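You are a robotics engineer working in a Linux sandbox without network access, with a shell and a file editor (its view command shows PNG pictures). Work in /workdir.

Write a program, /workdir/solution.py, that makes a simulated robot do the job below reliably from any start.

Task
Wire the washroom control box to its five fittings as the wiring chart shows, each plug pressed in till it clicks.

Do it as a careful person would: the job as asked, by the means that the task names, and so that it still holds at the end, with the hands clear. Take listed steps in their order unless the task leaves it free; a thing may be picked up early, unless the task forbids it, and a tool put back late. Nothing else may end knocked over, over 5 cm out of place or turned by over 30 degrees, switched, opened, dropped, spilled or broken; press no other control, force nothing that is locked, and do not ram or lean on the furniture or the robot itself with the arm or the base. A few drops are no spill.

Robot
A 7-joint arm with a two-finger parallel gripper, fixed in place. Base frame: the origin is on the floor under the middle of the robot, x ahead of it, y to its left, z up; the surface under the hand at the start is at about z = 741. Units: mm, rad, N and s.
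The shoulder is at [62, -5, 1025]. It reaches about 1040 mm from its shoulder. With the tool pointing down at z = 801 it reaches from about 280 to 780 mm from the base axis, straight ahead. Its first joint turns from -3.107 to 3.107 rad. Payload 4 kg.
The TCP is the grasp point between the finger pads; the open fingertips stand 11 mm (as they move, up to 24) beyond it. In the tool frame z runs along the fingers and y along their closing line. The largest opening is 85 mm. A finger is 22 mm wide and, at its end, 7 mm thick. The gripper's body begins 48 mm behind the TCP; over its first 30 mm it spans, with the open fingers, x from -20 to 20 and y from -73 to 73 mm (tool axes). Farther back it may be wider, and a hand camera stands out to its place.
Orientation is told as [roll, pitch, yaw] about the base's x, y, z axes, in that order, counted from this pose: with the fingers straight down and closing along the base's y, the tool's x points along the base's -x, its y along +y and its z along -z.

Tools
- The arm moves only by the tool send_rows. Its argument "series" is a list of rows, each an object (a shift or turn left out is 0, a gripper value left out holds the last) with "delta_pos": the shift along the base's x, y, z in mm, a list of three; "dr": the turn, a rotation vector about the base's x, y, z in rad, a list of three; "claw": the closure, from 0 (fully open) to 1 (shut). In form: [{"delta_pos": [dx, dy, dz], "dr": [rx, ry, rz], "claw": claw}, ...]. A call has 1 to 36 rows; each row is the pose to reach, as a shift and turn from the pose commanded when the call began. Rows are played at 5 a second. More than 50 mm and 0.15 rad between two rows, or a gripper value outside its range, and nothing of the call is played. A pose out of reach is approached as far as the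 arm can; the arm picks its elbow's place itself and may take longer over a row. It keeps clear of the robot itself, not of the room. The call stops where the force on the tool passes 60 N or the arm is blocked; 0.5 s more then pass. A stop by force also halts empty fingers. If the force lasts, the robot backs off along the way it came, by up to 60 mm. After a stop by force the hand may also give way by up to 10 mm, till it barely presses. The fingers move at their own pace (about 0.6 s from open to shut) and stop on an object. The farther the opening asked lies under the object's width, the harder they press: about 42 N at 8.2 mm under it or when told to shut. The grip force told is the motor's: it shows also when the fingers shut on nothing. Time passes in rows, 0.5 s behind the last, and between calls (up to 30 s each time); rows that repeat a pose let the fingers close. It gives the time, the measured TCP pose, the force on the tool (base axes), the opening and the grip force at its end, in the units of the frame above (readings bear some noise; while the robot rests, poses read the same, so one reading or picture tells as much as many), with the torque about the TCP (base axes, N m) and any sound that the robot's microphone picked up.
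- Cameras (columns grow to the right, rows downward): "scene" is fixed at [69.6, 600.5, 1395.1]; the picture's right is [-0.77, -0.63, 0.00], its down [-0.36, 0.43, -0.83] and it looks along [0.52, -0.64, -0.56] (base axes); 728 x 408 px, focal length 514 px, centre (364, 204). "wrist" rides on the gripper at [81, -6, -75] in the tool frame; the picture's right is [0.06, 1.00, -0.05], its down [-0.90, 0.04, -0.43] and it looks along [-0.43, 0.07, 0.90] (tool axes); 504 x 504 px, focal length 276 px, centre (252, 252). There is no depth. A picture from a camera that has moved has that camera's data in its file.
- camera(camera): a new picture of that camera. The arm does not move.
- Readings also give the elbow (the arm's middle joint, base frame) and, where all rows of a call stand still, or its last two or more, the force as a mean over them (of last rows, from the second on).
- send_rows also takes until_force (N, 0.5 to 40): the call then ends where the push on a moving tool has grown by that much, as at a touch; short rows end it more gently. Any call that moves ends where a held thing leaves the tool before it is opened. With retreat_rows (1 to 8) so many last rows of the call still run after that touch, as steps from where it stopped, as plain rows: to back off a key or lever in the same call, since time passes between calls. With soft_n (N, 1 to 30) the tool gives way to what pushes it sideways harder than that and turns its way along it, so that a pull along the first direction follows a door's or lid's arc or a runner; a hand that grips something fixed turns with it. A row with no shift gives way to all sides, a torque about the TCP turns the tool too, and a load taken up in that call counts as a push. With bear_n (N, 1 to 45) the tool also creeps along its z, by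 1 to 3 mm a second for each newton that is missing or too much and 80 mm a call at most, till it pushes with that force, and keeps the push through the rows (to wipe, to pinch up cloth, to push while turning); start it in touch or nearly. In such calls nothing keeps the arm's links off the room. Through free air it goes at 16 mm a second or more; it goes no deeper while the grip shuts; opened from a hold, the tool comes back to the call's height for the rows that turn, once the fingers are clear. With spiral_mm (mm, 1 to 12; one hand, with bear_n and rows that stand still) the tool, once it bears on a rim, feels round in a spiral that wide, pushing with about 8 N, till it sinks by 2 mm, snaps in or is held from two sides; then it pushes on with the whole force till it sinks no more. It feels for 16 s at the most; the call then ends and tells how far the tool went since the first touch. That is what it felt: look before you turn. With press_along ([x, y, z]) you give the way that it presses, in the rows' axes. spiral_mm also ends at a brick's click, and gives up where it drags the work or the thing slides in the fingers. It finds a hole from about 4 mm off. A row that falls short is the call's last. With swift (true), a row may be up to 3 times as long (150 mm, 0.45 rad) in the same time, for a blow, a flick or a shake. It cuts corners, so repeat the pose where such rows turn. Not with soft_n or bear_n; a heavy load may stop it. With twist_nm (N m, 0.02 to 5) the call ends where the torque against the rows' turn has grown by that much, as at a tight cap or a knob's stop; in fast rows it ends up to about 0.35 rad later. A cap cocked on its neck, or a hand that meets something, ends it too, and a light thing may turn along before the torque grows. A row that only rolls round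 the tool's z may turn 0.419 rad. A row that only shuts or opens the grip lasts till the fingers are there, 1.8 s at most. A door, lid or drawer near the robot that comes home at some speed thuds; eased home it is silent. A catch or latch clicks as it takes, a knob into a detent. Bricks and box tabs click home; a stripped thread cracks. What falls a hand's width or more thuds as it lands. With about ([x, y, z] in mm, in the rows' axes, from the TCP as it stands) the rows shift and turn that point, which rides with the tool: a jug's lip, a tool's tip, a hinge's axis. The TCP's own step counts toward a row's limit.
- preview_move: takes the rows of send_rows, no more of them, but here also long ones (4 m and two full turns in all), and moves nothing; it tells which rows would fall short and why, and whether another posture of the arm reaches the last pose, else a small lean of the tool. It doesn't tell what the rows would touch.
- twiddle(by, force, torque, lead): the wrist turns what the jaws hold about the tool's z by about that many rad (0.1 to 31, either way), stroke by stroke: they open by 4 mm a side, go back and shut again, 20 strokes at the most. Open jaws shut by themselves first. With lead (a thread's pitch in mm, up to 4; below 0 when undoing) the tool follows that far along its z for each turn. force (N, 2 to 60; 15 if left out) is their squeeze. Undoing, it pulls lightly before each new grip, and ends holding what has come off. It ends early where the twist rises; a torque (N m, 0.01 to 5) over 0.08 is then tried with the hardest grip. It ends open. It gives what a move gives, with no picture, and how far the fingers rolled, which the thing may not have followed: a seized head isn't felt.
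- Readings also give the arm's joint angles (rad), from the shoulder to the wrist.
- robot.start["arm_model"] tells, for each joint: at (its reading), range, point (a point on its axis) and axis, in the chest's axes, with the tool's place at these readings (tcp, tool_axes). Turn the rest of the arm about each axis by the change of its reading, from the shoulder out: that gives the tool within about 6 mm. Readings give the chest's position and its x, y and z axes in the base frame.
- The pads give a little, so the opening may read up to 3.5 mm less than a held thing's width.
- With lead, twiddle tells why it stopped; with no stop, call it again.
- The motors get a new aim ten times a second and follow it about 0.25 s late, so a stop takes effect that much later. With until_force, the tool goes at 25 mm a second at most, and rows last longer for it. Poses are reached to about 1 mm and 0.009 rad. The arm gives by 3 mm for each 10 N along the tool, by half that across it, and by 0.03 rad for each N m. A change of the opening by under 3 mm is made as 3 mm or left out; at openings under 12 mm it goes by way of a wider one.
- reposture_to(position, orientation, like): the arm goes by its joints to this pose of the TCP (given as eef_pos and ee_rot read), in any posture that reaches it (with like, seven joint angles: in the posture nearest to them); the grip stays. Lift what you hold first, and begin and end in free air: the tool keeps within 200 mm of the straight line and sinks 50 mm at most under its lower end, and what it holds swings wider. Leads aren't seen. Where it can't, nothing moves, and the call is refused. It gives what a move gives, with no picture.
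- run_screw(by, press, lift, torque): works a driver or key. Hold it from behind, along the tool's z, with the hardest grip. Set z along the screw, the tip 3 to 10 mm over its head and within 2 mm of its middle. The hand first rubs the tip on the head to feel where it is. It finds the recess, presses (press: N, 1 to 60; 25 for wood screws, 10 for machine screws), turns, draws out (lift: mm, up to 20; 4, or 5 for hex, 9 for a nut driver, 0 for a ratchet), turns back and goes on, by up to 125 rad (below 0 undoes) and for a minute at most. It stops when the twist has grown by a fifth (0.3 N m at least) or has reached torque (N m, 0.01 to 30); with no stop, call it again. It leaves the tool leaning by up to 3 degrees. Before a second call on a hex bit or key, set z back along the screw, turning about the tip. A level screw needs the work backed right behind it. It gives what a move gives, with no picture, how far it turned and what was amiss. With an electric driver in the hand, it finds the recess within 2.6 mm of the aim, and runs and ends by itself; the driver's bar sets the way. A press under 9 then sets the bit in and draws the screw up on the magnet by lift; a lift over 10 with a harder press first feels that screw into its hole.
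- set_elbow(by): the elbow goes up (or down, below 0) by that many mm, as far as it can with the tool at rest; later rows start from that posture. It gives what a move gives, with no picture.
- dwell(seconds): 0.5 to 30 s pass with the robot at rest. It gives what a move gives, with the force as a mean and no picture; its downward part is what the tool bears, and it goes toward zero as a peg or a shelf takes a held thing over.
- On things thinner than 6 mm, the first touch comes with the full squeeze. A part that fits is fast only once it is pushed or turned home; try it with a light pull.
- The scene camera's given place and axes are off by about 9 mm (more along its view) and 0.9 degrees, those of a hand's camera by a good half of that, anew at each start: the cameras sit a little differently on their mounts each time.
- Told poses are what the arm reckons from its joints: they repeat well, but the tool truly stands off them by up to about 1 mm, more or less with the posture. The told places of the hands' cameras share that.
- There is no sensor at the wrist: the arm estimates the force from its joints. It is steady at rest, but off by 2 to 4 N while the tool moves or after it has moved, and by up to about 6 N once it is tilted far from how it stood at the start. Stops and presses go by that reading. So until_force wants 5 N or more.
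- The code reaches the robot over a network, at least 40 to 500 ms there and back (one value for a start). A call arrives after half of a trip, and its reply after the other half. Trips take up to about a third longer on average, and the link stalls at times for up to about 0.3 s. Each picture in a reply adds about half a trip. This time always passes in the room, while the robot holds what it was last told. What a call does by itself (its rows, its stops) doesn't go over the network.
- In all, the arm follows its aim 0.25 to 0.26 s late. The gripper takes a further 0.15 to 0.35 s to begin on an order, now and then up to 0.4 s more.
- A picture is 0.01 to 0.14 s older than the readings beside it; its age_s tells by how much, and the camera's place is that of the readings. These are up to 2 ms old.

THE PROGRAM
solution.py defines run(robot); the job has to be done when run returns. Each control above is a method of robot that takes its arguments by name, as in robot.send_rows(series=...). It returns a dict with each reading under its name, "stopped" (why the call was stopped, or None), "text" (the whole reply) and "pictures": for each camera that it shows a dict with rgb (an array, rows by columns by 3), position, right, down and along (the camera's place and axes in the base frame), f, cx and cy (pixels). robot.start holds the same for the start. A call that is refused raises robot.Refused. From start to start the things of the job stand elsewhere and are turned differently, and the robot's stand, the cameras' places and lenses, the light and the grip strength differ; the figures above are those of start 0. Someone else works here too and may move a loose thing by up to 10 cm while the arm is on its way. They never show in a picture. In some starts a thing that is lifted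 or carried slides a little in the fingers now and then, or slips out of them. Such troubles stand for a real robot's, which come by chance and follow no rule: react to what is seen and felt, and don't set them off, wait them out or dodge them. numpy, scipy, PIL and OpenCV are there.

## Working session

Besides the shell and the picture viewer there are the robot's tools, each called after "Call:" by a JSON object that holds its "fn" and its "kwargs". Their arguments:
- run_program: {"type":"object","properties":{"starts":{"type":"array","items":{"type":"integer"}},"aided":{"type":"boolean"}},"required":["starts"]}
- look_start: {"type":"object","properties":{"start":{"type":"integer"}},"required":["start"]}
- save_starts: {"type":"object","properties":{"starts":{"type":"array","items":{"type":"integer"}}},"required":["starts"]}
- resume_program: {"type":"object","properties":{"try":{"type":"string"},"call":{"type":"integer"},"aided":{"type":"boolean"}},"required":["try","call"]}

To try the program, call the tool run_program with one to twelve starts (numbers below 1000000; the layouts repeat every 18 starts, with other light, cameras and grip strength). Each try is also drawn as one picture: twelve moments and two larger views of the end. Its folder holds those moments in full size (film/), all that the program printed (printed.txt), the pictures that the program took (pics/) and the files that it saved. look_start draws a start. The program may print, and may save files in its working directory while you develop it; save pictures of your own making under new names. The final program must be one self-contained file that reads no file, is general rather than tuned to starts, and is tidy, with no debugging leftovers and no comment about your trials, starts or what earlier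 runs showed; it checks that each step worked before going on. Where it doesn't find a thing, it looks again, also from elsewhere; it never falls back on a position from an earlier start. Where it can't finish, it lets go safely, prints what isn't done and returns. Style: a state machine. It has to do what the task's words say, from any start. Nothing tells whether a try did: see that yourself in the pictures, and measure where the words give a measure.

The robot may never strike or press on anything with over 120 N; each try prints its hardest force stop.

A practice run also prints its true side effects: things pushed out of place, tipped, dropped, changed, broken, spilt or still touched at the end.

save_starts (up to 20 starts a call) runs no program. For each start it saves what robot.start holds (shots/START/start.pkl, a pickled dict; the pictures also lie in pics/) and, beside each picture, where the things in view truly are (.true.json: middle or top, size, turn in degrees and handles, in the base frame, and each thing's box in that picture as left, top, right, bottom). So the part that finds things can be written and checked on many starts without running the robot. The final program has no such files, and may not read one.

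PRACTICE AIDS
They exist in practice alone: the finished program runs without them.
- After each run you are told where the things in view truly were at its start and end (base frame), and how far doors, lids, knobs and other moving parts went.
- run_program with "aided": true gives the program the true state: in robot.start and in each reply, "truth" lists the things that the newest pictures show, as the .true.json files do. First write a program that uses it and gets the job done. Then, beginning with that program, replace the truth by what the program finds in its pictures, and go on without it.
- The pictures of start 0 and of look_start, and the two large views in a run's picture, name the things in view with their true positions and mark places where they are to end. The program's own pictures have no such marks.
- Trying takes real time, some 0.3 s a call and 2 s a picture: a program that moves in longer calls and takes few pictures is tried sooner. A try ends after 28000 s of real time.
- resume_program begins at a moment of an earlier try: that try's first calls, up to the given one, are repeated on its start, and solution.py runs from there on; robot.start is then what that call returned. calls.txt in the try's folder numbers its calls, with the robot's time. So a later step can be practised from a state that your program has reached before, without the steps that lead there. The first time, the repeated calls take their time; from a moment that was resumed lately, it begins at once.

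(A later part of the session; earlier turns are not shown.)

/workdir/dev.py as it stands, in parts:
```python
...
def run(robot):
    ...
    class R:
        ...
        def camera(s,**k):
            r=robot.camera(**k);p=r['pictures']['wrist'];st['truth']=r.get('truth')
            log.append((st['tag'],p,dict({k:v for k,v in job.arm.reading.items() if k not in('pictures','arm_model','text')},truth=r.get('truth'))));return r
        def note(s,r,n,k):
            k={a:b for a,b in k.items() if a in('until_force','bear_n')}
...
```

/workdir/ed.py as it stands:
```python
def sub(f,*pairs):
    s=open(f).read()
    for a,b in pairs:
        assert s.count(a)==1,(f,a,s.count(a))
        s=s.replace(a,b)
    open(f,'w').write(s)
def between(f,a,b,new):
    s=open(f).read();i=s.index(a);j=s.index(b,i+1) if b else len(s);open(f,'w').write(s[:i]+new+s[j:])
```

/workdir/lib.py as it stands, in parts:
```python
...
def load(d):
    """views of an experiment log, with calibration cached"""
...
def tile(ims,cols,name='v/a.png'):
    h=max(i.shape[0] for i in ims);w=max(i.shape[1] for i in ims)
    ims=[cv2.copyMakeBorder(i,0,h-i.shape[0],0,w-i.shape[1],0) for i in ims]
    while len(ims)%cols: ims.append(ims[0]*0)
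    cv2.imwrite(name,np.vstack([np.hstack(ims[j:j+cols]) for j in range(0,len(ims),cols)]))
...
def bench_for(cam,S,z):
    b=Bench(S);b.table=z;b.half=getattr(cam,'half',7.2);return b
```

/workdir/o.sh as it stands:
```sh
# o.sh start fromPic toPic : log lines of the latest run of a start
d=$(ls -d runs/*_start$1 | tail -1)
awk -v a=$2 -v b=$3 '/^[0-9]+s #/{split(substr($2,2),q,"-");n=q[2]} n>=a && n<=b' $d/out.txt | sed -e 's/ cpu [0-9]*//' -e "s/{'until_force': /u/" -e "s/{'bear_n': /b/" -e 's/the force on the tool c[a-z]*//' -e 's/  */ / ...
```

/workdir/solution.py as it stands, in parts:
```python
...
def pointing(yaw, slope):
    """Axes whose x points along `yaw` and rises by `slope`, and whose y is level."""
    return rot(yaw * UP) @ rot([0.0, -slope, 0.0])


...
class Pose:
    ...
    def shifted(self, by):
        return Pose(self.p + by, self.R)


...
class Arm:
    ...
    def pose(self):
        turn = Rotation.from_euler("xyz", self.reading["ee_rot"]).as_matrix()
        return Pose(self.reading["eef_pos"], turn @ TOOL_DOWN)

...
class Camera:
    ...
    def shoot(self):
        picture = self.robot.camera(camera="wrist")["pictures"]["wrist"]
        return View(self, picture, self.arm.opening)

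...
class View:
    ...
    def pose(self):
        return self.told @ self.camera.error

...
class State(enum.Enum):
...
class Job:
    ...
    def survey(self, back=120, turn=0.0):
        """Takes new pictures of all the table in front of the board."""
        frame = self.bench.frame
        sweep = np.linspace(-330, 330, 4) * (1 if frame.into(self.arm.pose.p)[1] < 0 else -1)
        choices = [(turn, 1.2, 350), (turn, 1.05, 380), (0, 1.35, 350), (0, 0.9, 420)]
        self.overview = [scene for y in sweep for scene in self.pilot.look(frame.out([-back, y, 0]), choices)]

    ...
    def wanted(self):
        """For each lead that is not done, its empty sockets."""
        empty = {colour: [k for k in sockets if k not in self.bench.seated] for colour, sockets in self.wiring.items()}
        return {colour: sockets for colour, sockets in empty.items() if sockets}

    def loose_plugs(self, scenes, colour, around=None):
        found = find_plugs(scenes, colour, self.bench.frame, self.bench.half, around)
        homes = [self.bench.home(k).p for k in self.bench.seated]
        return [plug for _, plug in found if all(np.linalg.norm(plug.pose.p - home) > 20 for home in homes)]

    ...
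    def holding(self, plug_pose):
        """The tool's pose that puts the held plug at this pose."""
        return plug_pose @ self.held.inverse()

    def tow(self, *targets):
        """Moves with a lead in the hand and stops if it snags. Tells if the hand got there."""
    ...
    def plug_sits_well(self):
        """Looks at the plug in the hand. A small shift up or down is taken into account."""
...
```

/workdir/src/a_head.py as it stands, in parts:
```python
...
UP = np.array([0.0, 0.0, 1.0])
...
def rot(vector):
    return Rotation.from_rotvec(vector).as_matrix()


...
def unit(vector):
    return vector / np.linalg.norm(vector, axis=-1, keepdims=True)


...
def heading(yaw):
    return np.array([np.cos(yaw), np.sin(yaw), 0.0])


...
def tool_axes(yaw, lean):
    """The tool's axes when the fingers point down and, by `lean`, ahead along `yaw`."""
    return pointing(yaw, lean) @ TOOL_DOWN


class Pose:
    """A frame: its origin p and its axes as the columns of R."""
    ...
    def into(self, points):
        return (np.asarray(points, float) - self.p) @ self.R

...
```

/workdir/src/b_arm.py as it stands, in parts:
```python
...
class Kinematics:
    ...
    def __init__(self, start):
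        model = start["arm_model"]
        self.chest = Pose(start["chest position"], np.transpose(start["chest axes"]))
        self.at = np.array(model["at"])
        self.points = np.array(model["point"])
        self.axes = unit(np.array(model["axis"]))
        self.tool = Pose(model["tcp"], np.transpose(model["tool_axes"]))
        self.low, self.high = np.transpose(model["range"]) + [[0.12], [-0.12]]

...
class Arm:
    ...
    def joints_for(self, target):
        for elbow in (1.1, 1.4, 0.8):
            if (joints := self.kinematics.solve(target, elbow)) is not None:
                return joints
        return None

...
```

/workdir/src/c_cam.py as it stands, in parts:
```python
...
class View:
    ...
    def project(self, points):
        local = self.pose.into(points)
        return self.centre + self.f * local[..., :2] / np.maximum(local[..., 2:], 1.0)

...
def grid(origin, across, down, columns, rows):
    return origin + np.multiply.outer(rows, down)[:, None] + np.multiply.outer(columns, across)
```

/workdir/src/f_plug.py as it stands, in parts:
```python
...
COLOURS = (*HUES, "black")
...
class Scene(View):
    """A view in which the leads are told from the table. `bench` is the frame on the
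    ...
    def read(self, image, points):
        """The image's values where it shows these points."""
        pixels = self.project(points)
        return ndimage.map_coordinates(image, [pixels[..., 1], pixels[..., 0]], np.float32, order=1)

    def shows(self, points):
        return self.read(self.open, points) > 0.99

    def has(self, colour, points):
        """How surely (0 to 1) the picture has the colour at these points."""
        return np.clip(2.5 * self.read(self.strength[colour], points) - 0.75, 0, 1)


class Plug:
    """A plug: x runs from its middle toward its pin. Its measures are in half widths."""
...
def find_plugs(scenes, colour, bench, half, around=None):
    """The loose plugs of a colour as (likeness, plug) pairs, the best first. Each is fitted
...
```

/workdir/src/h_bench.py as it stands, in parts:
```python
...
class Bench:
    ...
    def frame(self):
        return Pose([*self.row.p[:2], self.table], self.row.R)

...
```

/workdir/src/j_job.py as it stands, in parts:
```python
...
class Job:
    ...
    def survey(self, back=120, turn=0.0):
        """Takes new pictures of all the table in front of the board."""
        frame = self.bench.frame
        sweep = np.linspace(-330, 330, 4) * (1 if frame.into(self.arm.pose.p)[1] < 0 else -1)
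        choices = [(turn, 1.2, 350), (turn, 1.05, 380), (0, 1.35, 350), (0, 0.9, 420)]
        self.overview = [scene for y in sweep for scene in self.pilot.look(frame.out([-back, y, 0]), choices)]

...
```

View /workdir/v/a.png

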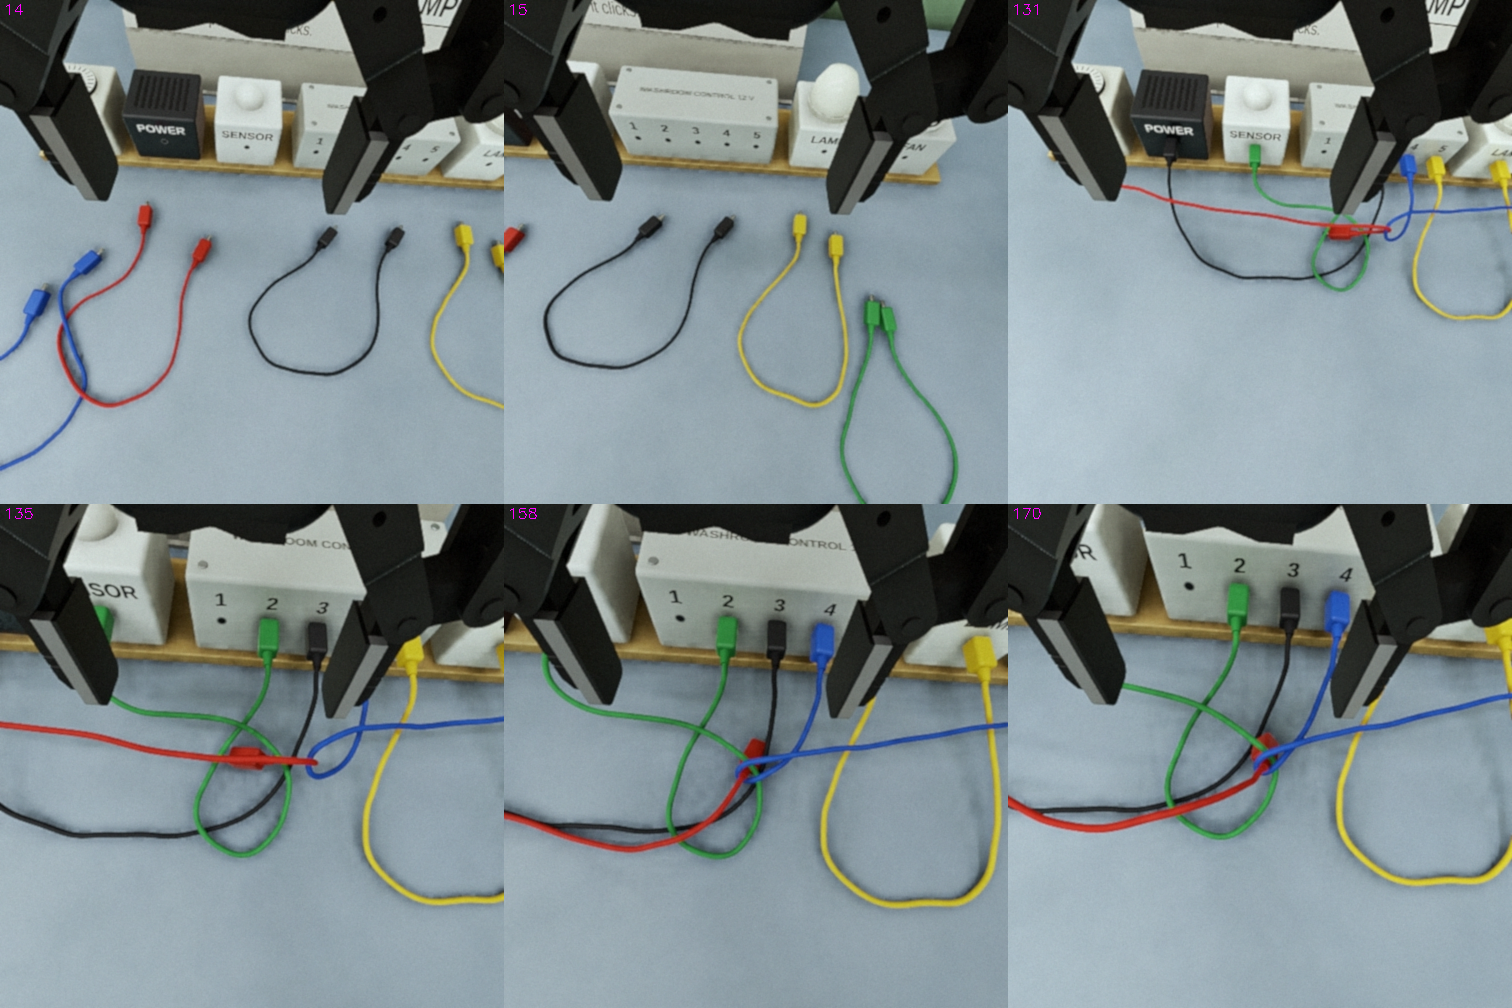

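```bash
cd /workdir && ls runs | tr '\n' ' '; echo; ls shots | tr '\n' ' '; echo; ls *.py; python3 - <<'E'
import pickle,glob
for d in sorted(glob.glob('runs/*')):
    try:
        s,l=pickle.load(open(d+'/log.pkl','rb'))
        import collections
        print(d,dict(collections.Counter(t for t,_,_ in l)))
    except Exception as e: pass
E
```

```text
003_start0 004_start10 005_start0 006_start0 007_start0 008_start11 008_start2 008_start5 009_start11 011_start11 011_start29 011_start47 011_start65 012_start2 012_start5 012_start9 013_start1 013_start10 013_start13 013_start14 013_start2 013_start3 013_start7 013_start9 
0 1 10 1000 11 12 123456 13 14 15 16 17 18 19 2 2001 29 3 30002 36 4 400003 43 47 5 500004 6 65 7 777777 8 9 999999 
dev.py
dg.py
ed.py
exp1.py
exp2.py
exp3.py
exp4.py
exp5.py
kin.py
lib.py
m.py
mont.py
p.py
sel.py
solution.py
t1.py
t10.py
t11.py
t12.py
t13.py
t14.py
t2.py
t3.py
t4.py
t5.py
t6.py
t7.py
t8.py
t9.py
runs/006_start0 {'wide': 5, 'near': 7, 'chart': 1, 'table': 3, 'finger': 5}
runs/008_start11 {'wide': 5, 'near': 7, 'chart': 1, 'table': 30, 'steep': 10, 'pre': 10, 'lift': 10, 'stand': 9, 'in': 9, 'after': 9}
runs/008_start2 {'wide': 5, 'near': 7, 'chart': 1, 'table': 33, 'steep': 10, 'pre': 10, 'lift': 10, 'stand': 10, 'in': 10, 'after': 10}
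runs/008_start5 {'wide': 5, 'near': 7, 'chart': 1, 'table': 33, 'steep': 10, 'pre': 10, 'lift': 10, 'stand': 10, 'in': 10, 'after': 10}
runs/012_start2 {'find_sockets': 12, 'read_chart': 1, 'feel_table': 4, 'inspect': 9, 'pick': 3, 'carry': 3, 'choose': 8}
runs/012_start5 {'find_sockets': 12, 'read_chart': 1, 'feel_table': 4, 'inspect': 60, 'pick': 18, 'carry': 9, 'choose': 56}
runs/012_start9 {'find_sockets': 12, 'read_chart': 1, 'feel_table': 4, 'inspect': 6, 'pick': 2, 'carry': 2, 'choose': 4}
runs/013_start1 {'find_sockets': 12, 'read_chart': 1, 'feel_table': 4, 'inspect': 57, 'pick': 19, 'carry': 10, 'insert': 10, 'choose': 48, 'check': 10}
runs/013_start10 {'find_sockets': 12, 'read_chart': 2, 'feel_table': 4, 'inspect': 71, 'pick': 24, 'carry': 11, 'insert': 11, 'choose': 40, 'check': 9}
runs/013_start13 {'find_sockets': 12, 'read_chart': 1, 'feel_table': 4, 'inspect': 33, 'pick': 11, 'carry': 10, 'insert': 10, 'choose': 36, 'check': 10}
runs/013_start14 {'find_sockets': 12, 'read_chart': 1, 'feel_table': 4, 'inspect': 48, 'pick': 16, 'carry': 10, 'insert': 10, 'choose': 44, 'check': 10}
runs/013_start2 {'find_sockets': 12, 'read_chart': 1, 'feel_table': 4, 'inspect': 36, 'pick': 12, 'carry': 10, 'insert': 10, 'choose': 36, 'check': 10}
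runs/013_start3 {'find_sockets': 12, 'read_chart': 1, 'feel_table': 4, 'inspect': 33, 'pick': 11, 'carry': 10, 'insert': 10, 'choose': 36, 'check': 10}
runs/013_start7 {'find_sockets': 12, 'read_chart': 1, 'feel_table': 4, 'inspect': 39, 'pick': 13, 'carry': 10, 'insert': 10, 'choose': 40, 'check': 10}
runs/013_start9 {'find_sockets': 12, 'read_chart': 1, 'feel_table': 4, 'inspect': 69, 'pick': 21, 'carry': 9, 'insert': 9, 'choose': 56, 'check': 9}
```

```bash
cd /workdir && cat > t15.py <<'E'
from lib import *
import sys
ims=[]
for k in map(int,sys.argv[1:]):
    s=pickle.load(open(f'shots/{k}/start.pkl','rb'));p=s['pictures']['scene']
    R=np.array([p['right'],p['down'],p['along']]).T
    P=grid(np.array([0,0,743.]),[0,-1,0],[-1,0,0],np.arange(-620,480,2.2),np.arange(-800,-250,2.2))
    L=(P-p['position'])@R;px=L[...,:2]/L[...,2:]*p['f']+[p['cx'],p['cy']]
    im=cv2.remap(np.ascontiguousarray(np.asarray(p['rgb'],np.uint8)[...,::-1]),px[...,0].astype('f4'),px[...,1].astype('f4'),cv2.INTER_CUBIC)
    cv2.putText(im,f'{k} ({k%18})',(3,14),0,.5,(255,0,255),1);ims.append(im)
tile(ims,3)
E
python3 t15.py 0 1 2 3 4 5 6 7 8 9 10 11 12 13 14 15 16 17 18 19 29
```

```text
(no output)
```

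View /workdir/v/a.png

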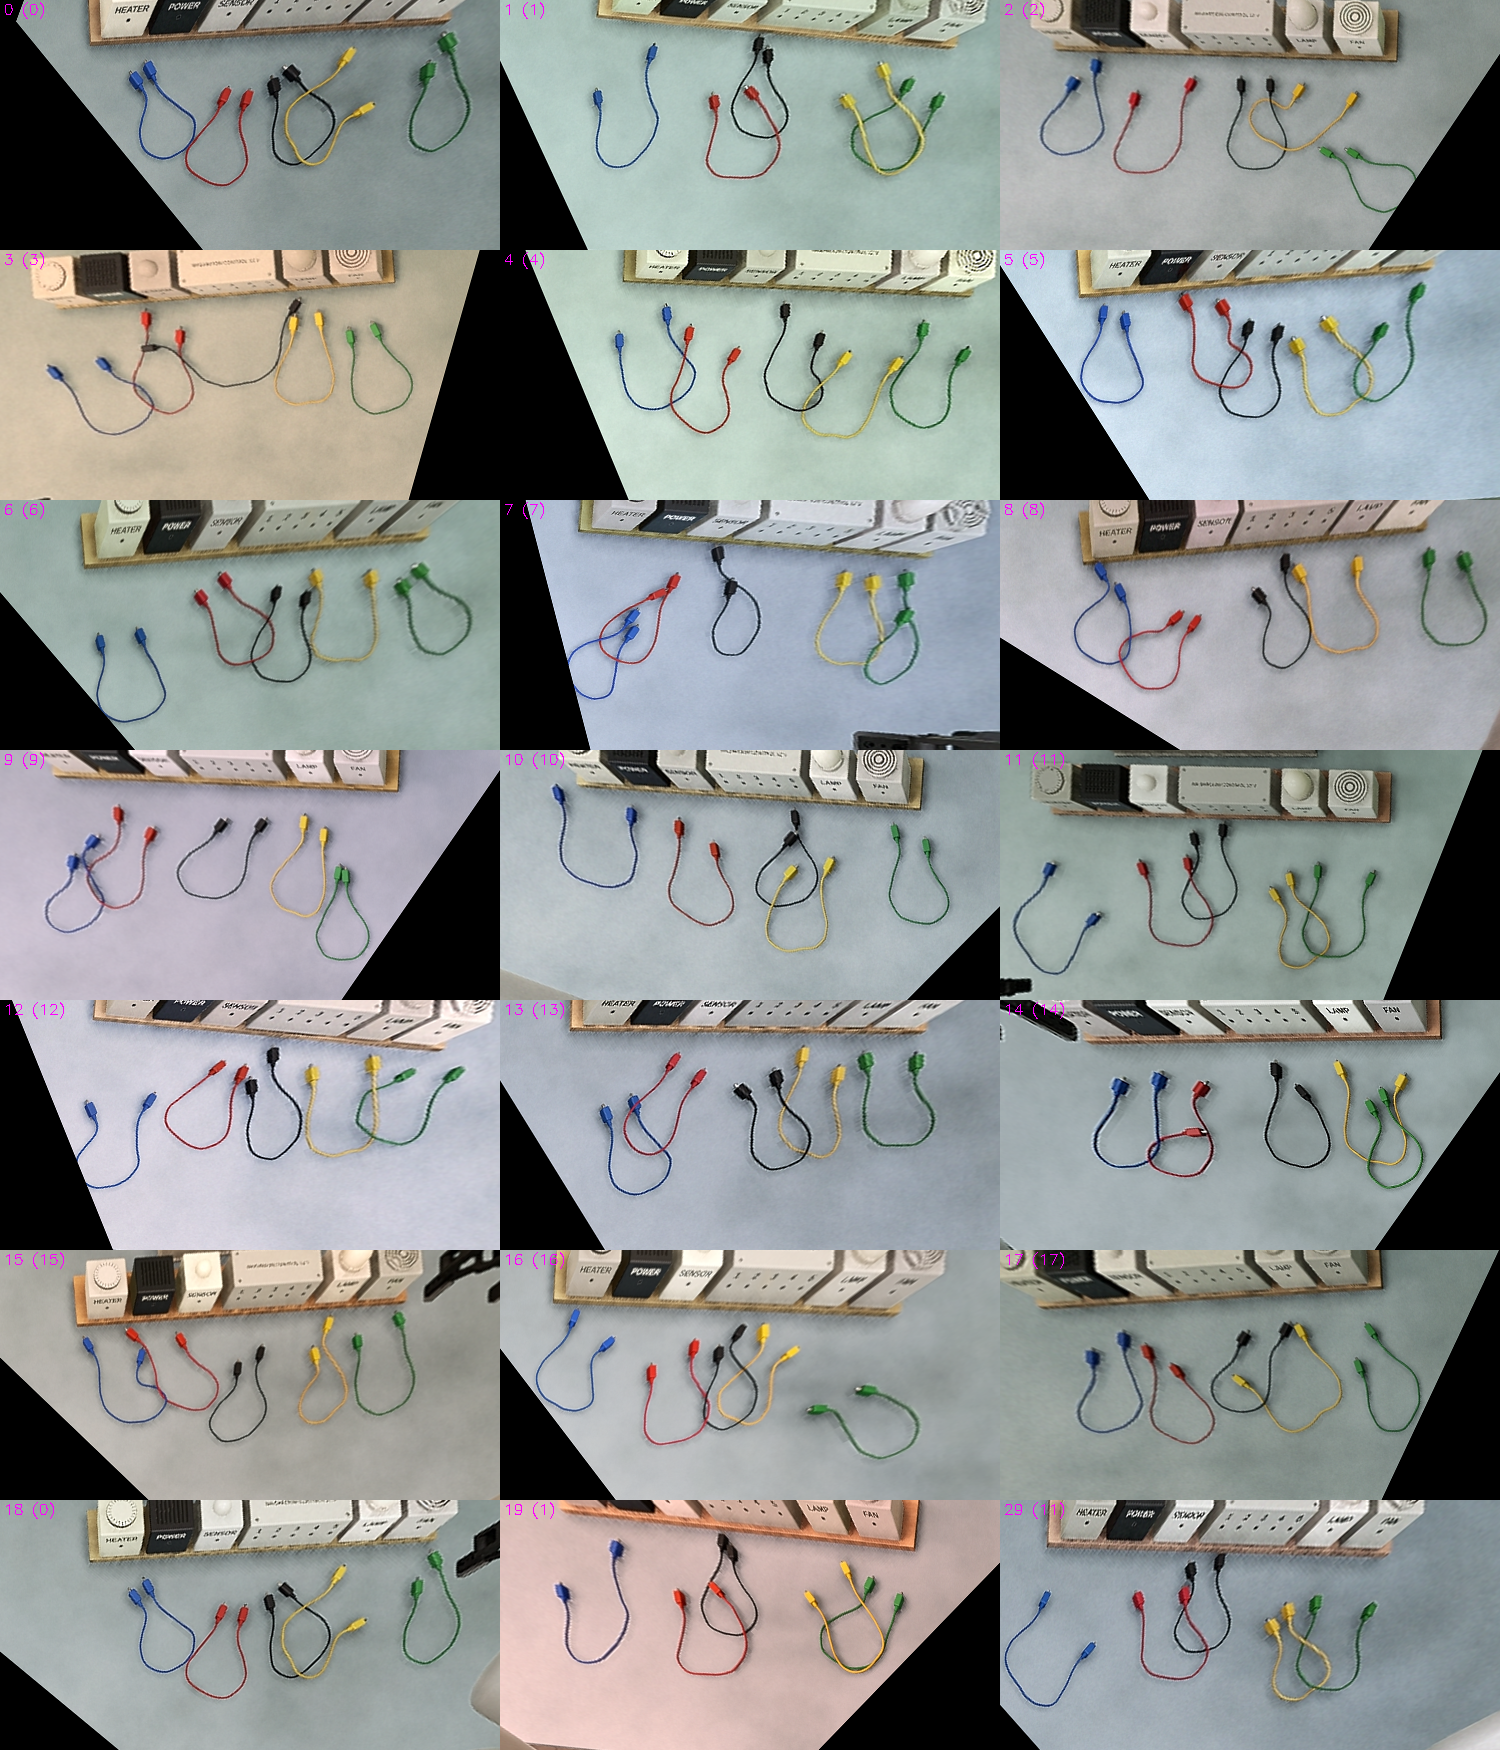

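```bash
cd /workdir && cat > t16.py <<'E'
from lib import *
cam,V,S,z=load('runs/013_start9');b=bench_for(cam,S,z);arm=cam.arm
print(b.frame.p,b.yaw,b.frame.into(S)[:,1])
for H in (580,):
  for yaw in (0,-1.57,-3.0,1.57):
    print('H',H,'yaw',yaw)
    for x in (620,550,480,400):
        row=[]
        for y in (550,400,200,0,-200,-400):
            p=np.array([x,y,z+H]);ax=np.cross(unit(p*[1,1,0]),UP);r='   --    '
            for t in (0,.2,.4,.6,.8,1.0,1.2):
                q=arm.joints_for(Pose(p,rot(ax*t)@tool_axes(yaw,.25)))
                if q is not None: r=f'{t:.1f}({q[2]:.1f},{q[3]:.1f},{q[5]:.1f})';break
            row.append(r)
        print(x,*row)
for d in sorted(glob.glob('runs/013*')):
    S=pickle.load(open(d+'/cal.pkl','rb'))[0];print(d,S[0],S[-1])
E
python3 t16.py
```

```text
[725.97 117.75 747.83] -0.04067792617200809 [ 319.9   219.75  120.69   35.03   -0.15  -35.32  -70.52 -105.69 -190.34 -293.36]
H 580 yaw 0
620 0.8(1.1,0.5,-1.1) 0.6(1.1,0.7,-1.3) 0.4(1.1,0.8,-1.5) 0.2(1.1,0.4,-1.9) 0.4(1.1,0.8,-1.6) 0.6(1.1,0.7,-1.4)
550 0.8(1.1,0.8,-1.0) 0.4(1.1,0.4,-1.7) 0.2(1.1,0.6,-1.8) 0.2(1.1,0.8,-1.7) 0.2(1.1,0.6,-1.9) 0.4(1.1,0.4,-1.8)
480 0.6(1.1,0.5,-1.4) 0.4(1.1,0.7,-1.6) 0.2(1.4,0.9,-1.8)    --     0.2(1.1,0.9,-1.8) 0.4(1.1,0.7,-1.7)
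400 0.6(1.1,0.7,-1.4) 0.4(1.4,0.9,-1.5)    --        --        --     0.4(1.1,0.9,-1.7)
H 580 yaw -1.57
620 1.2(1.1,0.6,-1.0) 1.0(1.1,0.8,-1.2) 0.6(1.1,0.4,-1.8) 0.6(1.4,0.8,-1.5) 0.4(1.1,0.2,-1.9) 0.6(1.1,0.5,-1.5)
550 1.0(1.1,0.3,-1.5) 0.8(1.1,0.5,-1.6) 0.6(1.4,0.8,-1.7) 0.4(1.4,0.7,-1.8) 0.4(1.1,0.7,-1.7) 0.6(1.1,0.8,-1.3)
480 1.0(1.1,0.6,-1.3) 0.8(1.1,0.8,-1.5)    --        --        --     0.4(1.1,0.7,-1.6)
400 1.0(1.1,0.8,-1.2) 0.6(1.1,0.5,-1.9)    --        --        --     0.2(1.1,0.5,-1.9)
H 580 yaw -3.0
620    --        --        --     0.8(1.1,0.7,-1.6) 0.8(1.1,0.6,-1.6)    --    
550    --        --        --     0.6(0.8,0.6,-1.9) 0.8(1.1,0.9,-1.5)    --    
480    --        --        --     0.6(1.4,0.9,-1.9) 0.6(1.1,0.8,-1.8)    --    
400    --        --        --        --        --     0.6(1.1,0.7,-1.7)
H 580 yaw 1.57
620 0.8(1.1,0.5,-1.2) 0.6(1.1,0.5,-1.6) 0.6(1.1,0.8,-1.5) 0.6(1.1,0.8,-1.7) 0.6(1.1,0.4,-1.9) 1.0(1.1,0.8,-1.4)
550 0.8(1.1,0.8,-1.1) 0.6(1.1,0.8,-1.4) 0.4(1.1,0.7,-1.8) 0.4(0.8,0.7,-1.9) 0.6(1.1,0.8,-1.8) 0.8(1.1,0.5,-1.7)
480 0.6(1.1,0.6,-1.4) 0.4(1.1,0.7,-1.7) 0.4(1.1,1.0,-1.7) 0.4(1.1,1.0,-1.8) 0.6(1.1,1.0,-1.7) 0.8(1.1,0.8,-1.6)
400 0.4(1.1,0.3,-1.8) 0.4(1.1,0.9,-1.6) 0.2(1.1,0.9,-1.9)    --     0.6(0.8,1.1,-1.7) 0.8(1.1,1.0,-1.6)
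runs/013_start1 [741.06 377.63 788.84] [ 685.91 -233.23  789.25]
runs/013_start10 [745.25 369.74 782.39] [ 696.87 -244.33  781.45]
runs/013_start13 [712.8  394.24 793.08] [ 696.8  -218.45  793.18]
runs/013_start14 [676.78 318.77 790.18] [ 691.8  -294.38  790.12]
runs/013_start2 [712.6  429.93 794.67] [ 686.34 -182.41  794.4 ]
runs/013_start3 [683.23 442.56 785.52] [ 729.88 -168.19  786.22]
runs/013_start7 [722.6  376.59 786.19] [ 669.12 -233.52  785.77]
runs/013_start9 [739.35 437.37 794.42] [ 714.08 -175.37  794.36]
```

```bash
cd /workdir && cp -r src src_v1 && cat > exp6.py <<'E'

_Job=Job
class Job(_Job):
    ORDER=[('blue',1),('red',0),('green',0),('black',0),('yellow',0)]
    n=0
    def snap(self,tag):
        r=self.robot.camera(camera='scene');self.n+=1
        cv2.imwrite(f's{self.n:02d}_{tag}.png',np.asarray(r['pictures']['scene']['rgb'],np.uint8)[...,::-1])
        NOTE(tag,self.bench.frame.into((self.arm.pose@self.held).p),self.arm.force,[(self.bench.frame.into(t['centre']),t['yaw']+90,t['tilt']-90) for t in r.get('truth') or () if t['name']==self.plug.colour+' plug'])
    def choose(self):
        if len(self.bench.seated)>=4: return State.DONE
        colour,end=self.ORDER[len(self.bench.seated)//2]
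        if self.tries[colour]>5: return State.DONE
        if not self.overview: self.survey()
        P=self.loose_plugs(self.overview,colour)[:len(self.wanted()[colour])]
        if not P: return State.DONE
        P.sort(key=lambda p:-p.pose.p[1])
        self.plug=P[min(end,len(P)-1)];self.socket=sorted(self.wanted()[colour])[min(end,len(P)-1)]
        return State.INSPECT
    def carry(self):
        if len(self.wanted()[self.plug.colour])<2: return super().carry()
        arm,bench=self.arm,self.bench;frame=bench.frame
        def at(x,y,z): return self.holding(frame@Pose([x,y,z],pointing(0,np.clip((z-100)/500,0,1)*0.8)))
        x,y,_=frame.into(self.plug.pose.p);x=np.clip(x,-190,-130)
        ok=self.tow(arm.aim.shifted(-30*arm.aim.R[:,2]),at(x,y,100))
        for h in (250,400,500,600):
            ok=self.tow(at(x,y,h));self.snap(f'up{h}')
        self.camera.shoot()
        other=[k for k in self.wiring[self.plug.colour] if k!=self.socket][0]
        y0,y1=frame.into(bench.sockets[[other,self.socket]])[:,1]
        self.tow(at(-140,y0,600));self.snap('over')
        self.tow(at(-140,y0,500));self.snap('down')
        B=np.array([[-140,y0],[-300,y0],[-300,y1],[-110,y1]]);t=np.linspace(0,1,9)[1:,None]
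        P=(1-t)**3*B[0]+3*t*(1-t)**2*B[1]+3*t*t*(1-t)*B[2]+t**3*B[3]
        for i,(p,u) in enumerate(zip(P,t[:,0])):
            self.tow(at(*p,500-420*u))
            if i%2: self.snap(f'lay{i}')
        return State.INSERT if self.plug_sits_well() else State.LAY_DOWN
E
cat src/*.py exp6.py dev.py > solution.py
```

```text
(no output)
```

Call:
{"fn": "run_program", "kwargs": {"starts": [9], "aided": true}}

```text
start 9: the program ran to its end; ended at 143 s after 55 calls; force stops 0; side effects: cw blue lead b is still touched; picture: runs/014_start9/film.png
truly, at the start (base frame, mm): red lead middle [524.0, 366.0, 752.0]; red plug middle [652.0, 361.0, 755.0], turned -90.0 degrees; red plug middle [609.0, 291.0, 755.0], turned -114.0 degrees; green lead middle [411.0, -126.0, 751.0]; green plug middle [526.0, -119.0, 755.0], turned -101.0 degrees; green plug middle [519.0, -135.0, 755.0], turned -86.0 degrees; black lead middle [534.0, 155.0, 751.0]; black plug middle [629.0, 138.0, 755.0], turned -130.0 degrees; black plug middle [630.0, 51.0, 755.0], turned -126.0 degrees; blue lead middle [467.0, 458.0, 751.0]; blue plug middle [547.0, 460.0, 755.0], turned -101.0 degrees; blue plug middle [593.0, 417.0, 756.0], turned -128.0 degrees; yellow lead middle [511.0, -35.0, 751.0]; yellow plug middle [634.0, -43.0, 755.0], turned -97.0 degrees; yellow plug middle [607.0, -87.0, 755.0], turned -95.0 degrees
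truly, at the end (base frame, mm): red lead middle [524.0, 365.0, 752.0]; red plug middle [652.0, 361.0, 755.0], turned -90.0 degrees; red plug middle [609.0, 291.0, 755.0], turned -114.0 degrees; green lead middle [411.0, -126.0, 751.0]; green plug middle [526.0, -119.0, 755.0], turned -101.0 degrees; green plug middle [519.0, -135.0, 755.0], turned -86.0 degrees; black lead middle [534.0, 155.0, 751.0]; black plug middle [629.0, 138.0, 755.0], turned -130.0 degrees; black plug middle [630.0, 51.0, 755.0], turned -126.0 degrees; blue lead middle [505.0, 395.0, 850.0]; blue plug middle [575.0, 482.0, 758.0], turned 25.0 degrees; blue plug middle [593.0, 418.0, 998.0], turned -93.0 degrees; yellow lead middle [511.0, -35.0, 751.0]; yellow plug middle [634.0, -43.0, 755.0], turned -97.0 degrees; yellow plug middle [607.0, -87.0, 755.0], turned -95.0 degrees; wiring chart middle [943.0, 169.0, 935.0], turned -94.0 degrees
CRASH
```

```bash
cd /workdir && tail -4 runs/014_start9/out.txt && python3 - <<'E'
from ed import *
sub('dev.py',("r=robot.camera(**k);p=r['pictures']['wrist'];","r=robot.camera(**k)\n            if k['camera']!='wrist': return r\n            p=r['pictures']['wrist'];"))
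E
cat src/*.py exp6.py dev.py > solution.py
```

```text
                          ~~~~~~~~~~~~~^^^^^^^^^
KeyError: 'wrist'

END [] {'blue': 1}
```

Call:
{"fn": "run_program", "kwargs": {"starts": [9], "aided": true}}

```text
start 9: the program ran to its end; ended at 268 s after 100 calls; force stops 0; side effects: none; picture: runs/015_start9/film.png
truly, at the start (base frame, mm): red lead middle [524.0, 366.0, 752.0]; red plug middle [652.0, 361.0, 755.0], turned -90.0 degrees; red plug middle [609.0, 291.0, 755.0], turned -114.0 degrees; green lead middle [411.0, -126.0, 751.0]; green plug middle [526.0, -119.0, 755.0], turned -101.0 degrees; green plug middle [519.0, -135.0, 755.0], turned -86.0 degrees; black lead middle [534.0, 155.0, 751.0]; black plug middle [629.0, 138.0, 755.0], turned -130.0 degrees; black plug middle [630.0, 51.0, 755.0], turned -126.0 degrees; blue lead middle [467.0, 458.0, 751.0]; blue plug middle [547.0, 460.0, 755.0], turned -101.0 degrees; blue plug middle [593.0, 417.0, 756.0], turned -128.0 degrees; yellow lead middle [511.0, -35.0, 751.0]; yellow plug middle [634.0, -43.0, 755.0], turned -97.0 degrees; yellow plug middle [607.0, -87.0, 755.0], turned -95.0 degrees
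truly, at the end (base frame, mm): red lead middle [545.0, 398.0, 751.0]; red plug middle [655.0, 357.0, 755.0], turned -116.0 degrees; red plug middle [610.0, 293.0, 755.0], turned -132.0 degrees; green lead middle [411.0, -126.0, 751.0]; green plug middle [526.0, -119.0, 755.0], turned -101.0 degrees; green plug middle [519.0, -135.0, 755.0], turned -86.0 degrees; black lead middle [534.0, 155.0, 751.0]; black plug middle [629.0, 138.0, 755.0], turned -130.0 degrees; black plug middle [630.0, 51.0, 755.0], turned -126.0 degrees; blue lead middle [535.0, -121.0, 775.0]; blue plug middle [499.0, 31.0, 768.0], turned 90.0 degrees; blue plug middle [701.0, -174.0, 794.0], turned -92.0 degrees; yellow lead middle [511.0, -35.0, 751.0]; yellow plug middle [634.0, -43.0, 755.0], turned -97.0 degrees; yellow plug middle [607.0, -87.0, 755.0], turned -95.0 degrees
```

```bash
cd /workdir && sh o.sh 9 17 175 210 | sed 's/array//g'; cat > s.py <<'E'
import sys,glob,cv2
from lib import tile
F=sorted(glob.glob(sys.argv[1]+'/s??_*.png'))[int(sys.argv[2]):int(sys.argv[3])]
ims=[]
for f in F:
    im=cv2.imread(f)[:,120:620].copy();cv2.putText(im,f.split('/')[-1],(3,14),0,.5,(255,0,255),1);ims.append(im)
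tile(ims,3)
E
python3 s.py runs/015_start9 0 9
```

```text
91s #13-17 feel_table>CHOOSE 747.5 47.0
91s #17-17 choose>INSPECT blue->9 [-144.5 293.5 8. ] yaw -38 slope -3.2 roll 13
115s #17-20 inspect>PICK [-144.4 293.2 7.4] yaw -39 slope 0.0 roll 0 | true-est [-0.7 -0. 1.1] yaw -38.0 slope -2 GRASP True open 25 at [-1. 0. -2.4] lean 0.25 turn 0.0
133s #20-21 pick>CARRY open 14.3 | true-est [-0.6 -0. 1.1] yaw -38.0 slope -2
 : up250 [-144.9 293.5 250.5] [ 0.6 2.2 -2.7] [(([-166.6, 356.7, 11.5]), 116.0, -15), (([-146. , 293.5, 251.5]), -2.0, 12)]
 : up400 [-144.8 293.1 399.8] [ 0.5 2.2 -2.4] [(([-170.5, 354.6, 17.5]), 183.0, -45), (([-146. , 293.5, 400.5]), -2.0, 25)]
 : up500 [-144.6 293.6 500.6] [ 2. 2.9 -3.6] [(([-192.8, 287.6, 70.5]), 197.0, -79), (([-146.1, 294.5, 500.5]), -2.0, 35)]
 : up600 [-145.1 293.8 600.5] [ 2.9 2.7 -3.8] [(([-188.5, 280.8, 165.5]), 195.0, -78), (([-146.1, 294.5, 600.5]), -2.0, 44)]
 : over [-140.6 -70.1 600.4] [ 3.2 3.5 -2.3] [(([-179.8, -58.2, 165.5]), 192.0, -82), (([-141.3, -69.6, 600.5]), -2.0, 47)]
 : down [-140.1 -69.8 500.2] [ 3.3 2.7 -1.9] [(([-185.8, -81.4, 68.5]), 197.0, -78), (([-141.3, -68.6, 500.5]), -2.0, 38)]
 : lay1 [-230. -104.5 394.9] [ 3.2 3.8 -2.7] [(([-223.3, -96. , 20.5]), 180.0, -57), (([-231. , -103.3, 395.5]), -2.0, 29)]
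 : lay3 [-256.3 -181.4 290. ] [ 2.2 3.2 -0.5] [(([-223.3, -96. , 20.5]), 180.0, -57), (([-256.9, -180.4, 290.5]), -2.0, 19)]
 : lay5 [-217.1 -258.2 184.7] [ 0.2 1.5 -2.7] [(([-217.7, -257.9, 185.5]), -2.0, 9)]
 : lay7 [-110.2 -293.3 79.3] [ 0. 1.7 -0.4] [(([-223.3, -96. , 20.5]), 180.0, -57), (([-110.2, -292.5, 80.5]), -2.0, 2)]
 : in hand -0.2 [-0.2 1.5 -0.2] 0.88
222s #21-23 carry>INSERT | true-est [0. 0.8 1.4] yaw -2.0 slope 2
 : socket seen False
 . u7} t 231.3 F [ 1. 1.4 -3.1] open 14.3  row 11: [ 4. -0.2 -1.5]
 . b28} t 245.0 F [ 0.8 -0.1 -2.7] open 14.3 snap row 3: it sank and bears again, [11.3 -0.3 -1. ]
245s #23-24 insert>RELEASE 
 . u15} t 247.3 F [ 0.2 0.8 -2.2] open 14.3  row 7: [11.4 -0.2 -1. ]
252s #24-24 release>CHOOSE 
267s #24-28 choose>DONE 
END [9] {'blue': 1}
```

View /workdir/v/a.png

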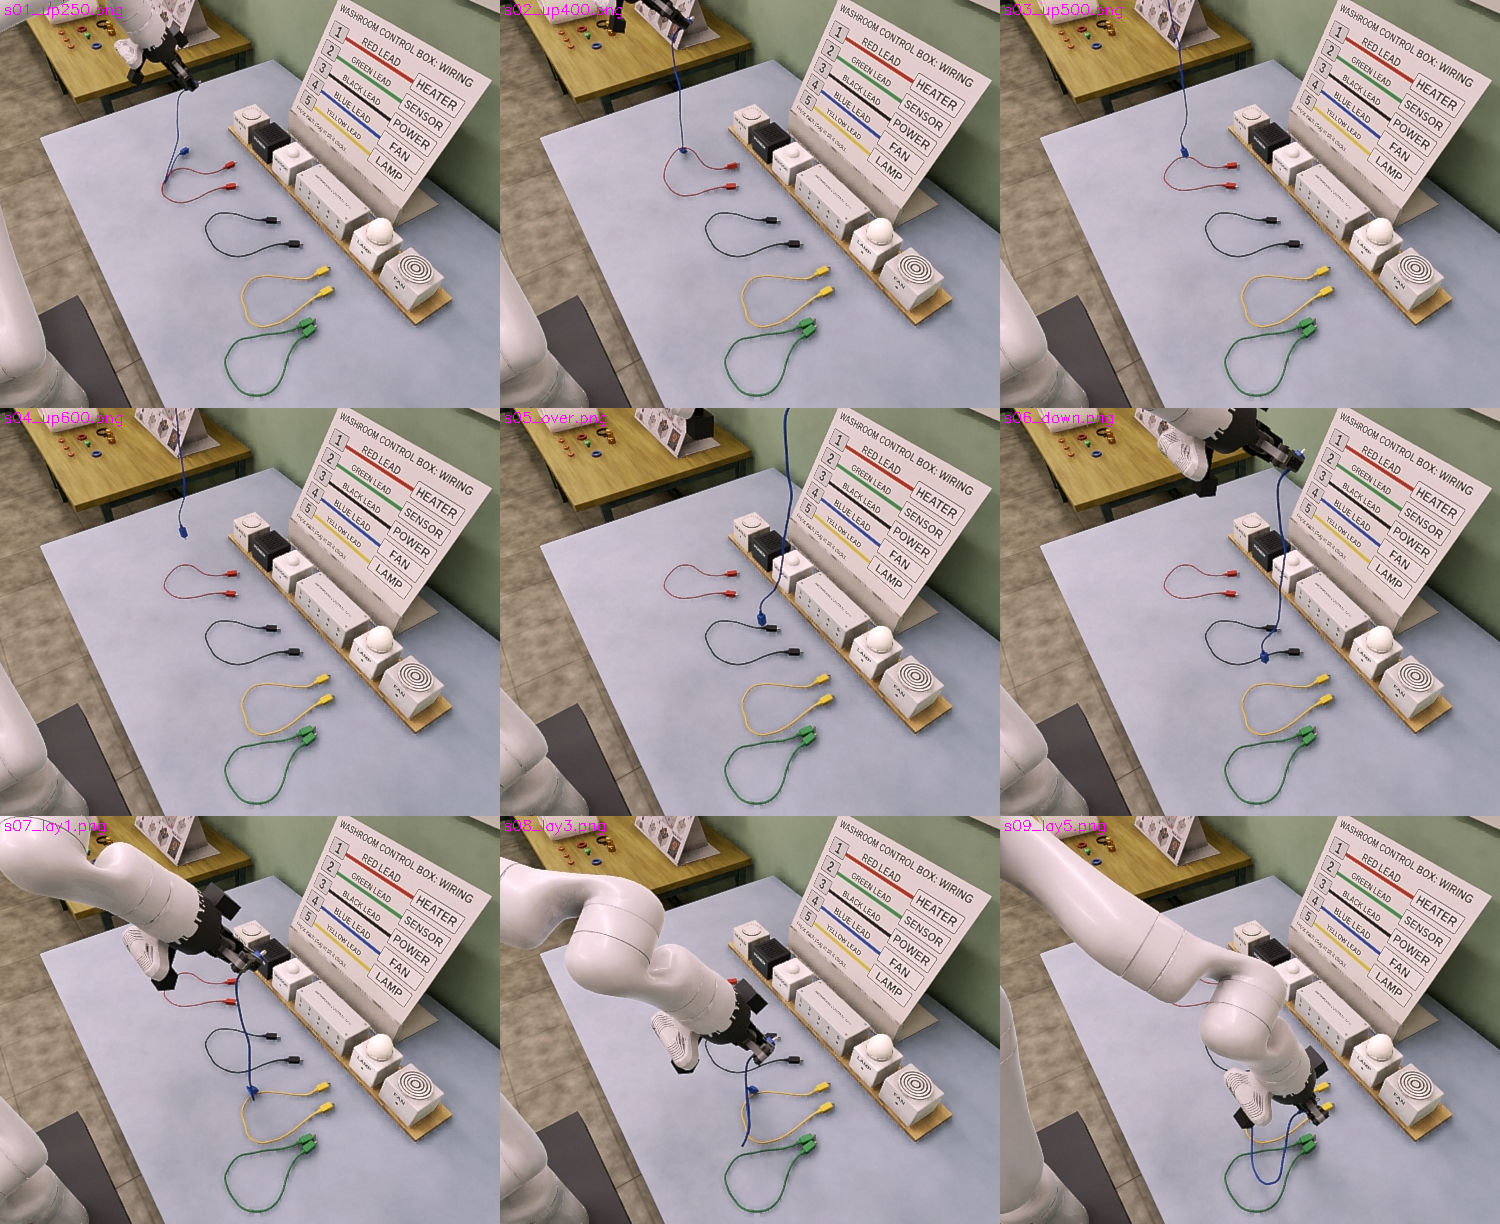

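```bash
cd /workdir && cat > t17.py <<'E'
from lib import *
import sys
def trace(plug, scenes, table, n=70):
    point, yaw = plug.pose.out([-Plug.PIN * plug.half, 0, 0]), plug.yaw
    point[2]=table+4
    turns=np.linspace(-0.7,0.7,21);pts=[point]
    for _ in range(n):
        ways=np.array([heading(yaw+t) for t in turns])
        ahead=point-ways[:,None]*np.array([4.,8,12,16])[:,None]
        sc=min(scenes,key=lambda s:np.linalg.norm(s.pose.p-point)+999*(1-s.shows(ahead).mean()))
        own=np.minimum(sc.read(sc.strength[plug.colour],ahead),1.2).mean(1);an=sc.has('any',ahead).mean(1)
        sup=0.7*own+0.3*an
        b=np.argmax(sup-0.3*turns**2)
        if sup[b]<0.2: break
        point,yaw=ahead[b,1],yaw+turns[b];pts.append(point)
    return np.array(pts)
ims=[]
for d in sorted(glob.glob('runs/013*'))+['runs/012_start5']:
    cam,V,S,z=load(d);b=bench_for(cam,S,z)
    sc=[Scene(v,b.frame) for v in V if v.tag=='feel_table']
    P=b.frame.out(grid(np.array([0,0,3.]),[0,-1,0],[-1,0,0],np.arange(-560,560,1.5),np.arange(0,480,1.5)))
    D=np.array([np.linalg.norm(P-s.pose.p,axis=2)+9999*~s.shows(P) for s in sc]);k=D.argmin(0)
    im=np.zeros(P.shape,np.uint8)
    for i,s in enumerate(sc):
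        px=s.project(P).astype('f4');w=cv2.remap(np.ascontiguousarray(s.rgb[...,::-1]),px[...,0],px[...,1],cv2.INTER_CUBIC);im[k==i]=w[k==i]
    out=[]
    for c in COLOURS:
        L=[]
        for _,p in find_plugs(sc,c,b.frame,b.half)[:2]:
            t=trace(p,sc,z);L.append(8*len(t))
            for q in b.frame.into(t): cv2.circle(im,(int((560-q[1])/1.5),int(-q[0]/1.5)),0,(255,255,255),-1)
        out.append((c,L))
    print(d,round(b.half,2),out);ims.append(im)
tile(ims[:8],2)
E
python3 t17.py
```

```text
runs/013_start1 7.05 [('red', [464, 456]), ('yellow', [464, 464]), ('green', [464, 456]), ('blue', [464, 456]), ('black', [480, 488])]
runs/013_start10 7.5 [('red', [464, 464]), ('yellow', [464, 464]), ('green', [456, 456]), ('blue', [472, 472]), ('black', [512, 464])]
runs/013_start13 7.8 [('red', [464, 464]), ('yellow', [472, 472]), ('green', [464, 464]), ('blue', [464, 464]), ('black', [464, 456])]
runs/013_start14 7.2 [('red', [568, 568]), ('yellow', [464, 464]), ('green', [464, 464]), ('blue', [464, 464]), ('black', [456, 456])]
runs/013_start2 7.2 [('red', [464, 464]), ('yellow', [464, 456]), ('green', [456, 456]), ('blue', [464, 464]), ('black', [456, 456])]
runs/013_start3 7.65 [('red', [464, 464]), ('yellow', [496, 464]), ('green', [456, 464]), ('blue', [464, 456]), ('black', [472, 464])]
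runs/013_start7 7.6 [('red', [512, 464]), ('yellow', [464, 464]), ('green', [568, 568]), ('blue', [464, 464]), ('black', [568, 568])]
runs/013_start9 7.15 [('red', [464, 464]), ('yellow', [464, 464]), ('green', [168, 168]), ('blue', [456, 456]), ('black', [456, 456])]
runs/012_start5 7.2 [('red', [472, 472]), ('yellow', [464, 464]), ('green', [456, 464]), ('blue', [464, 464]), ('black', [464, 464])]
```

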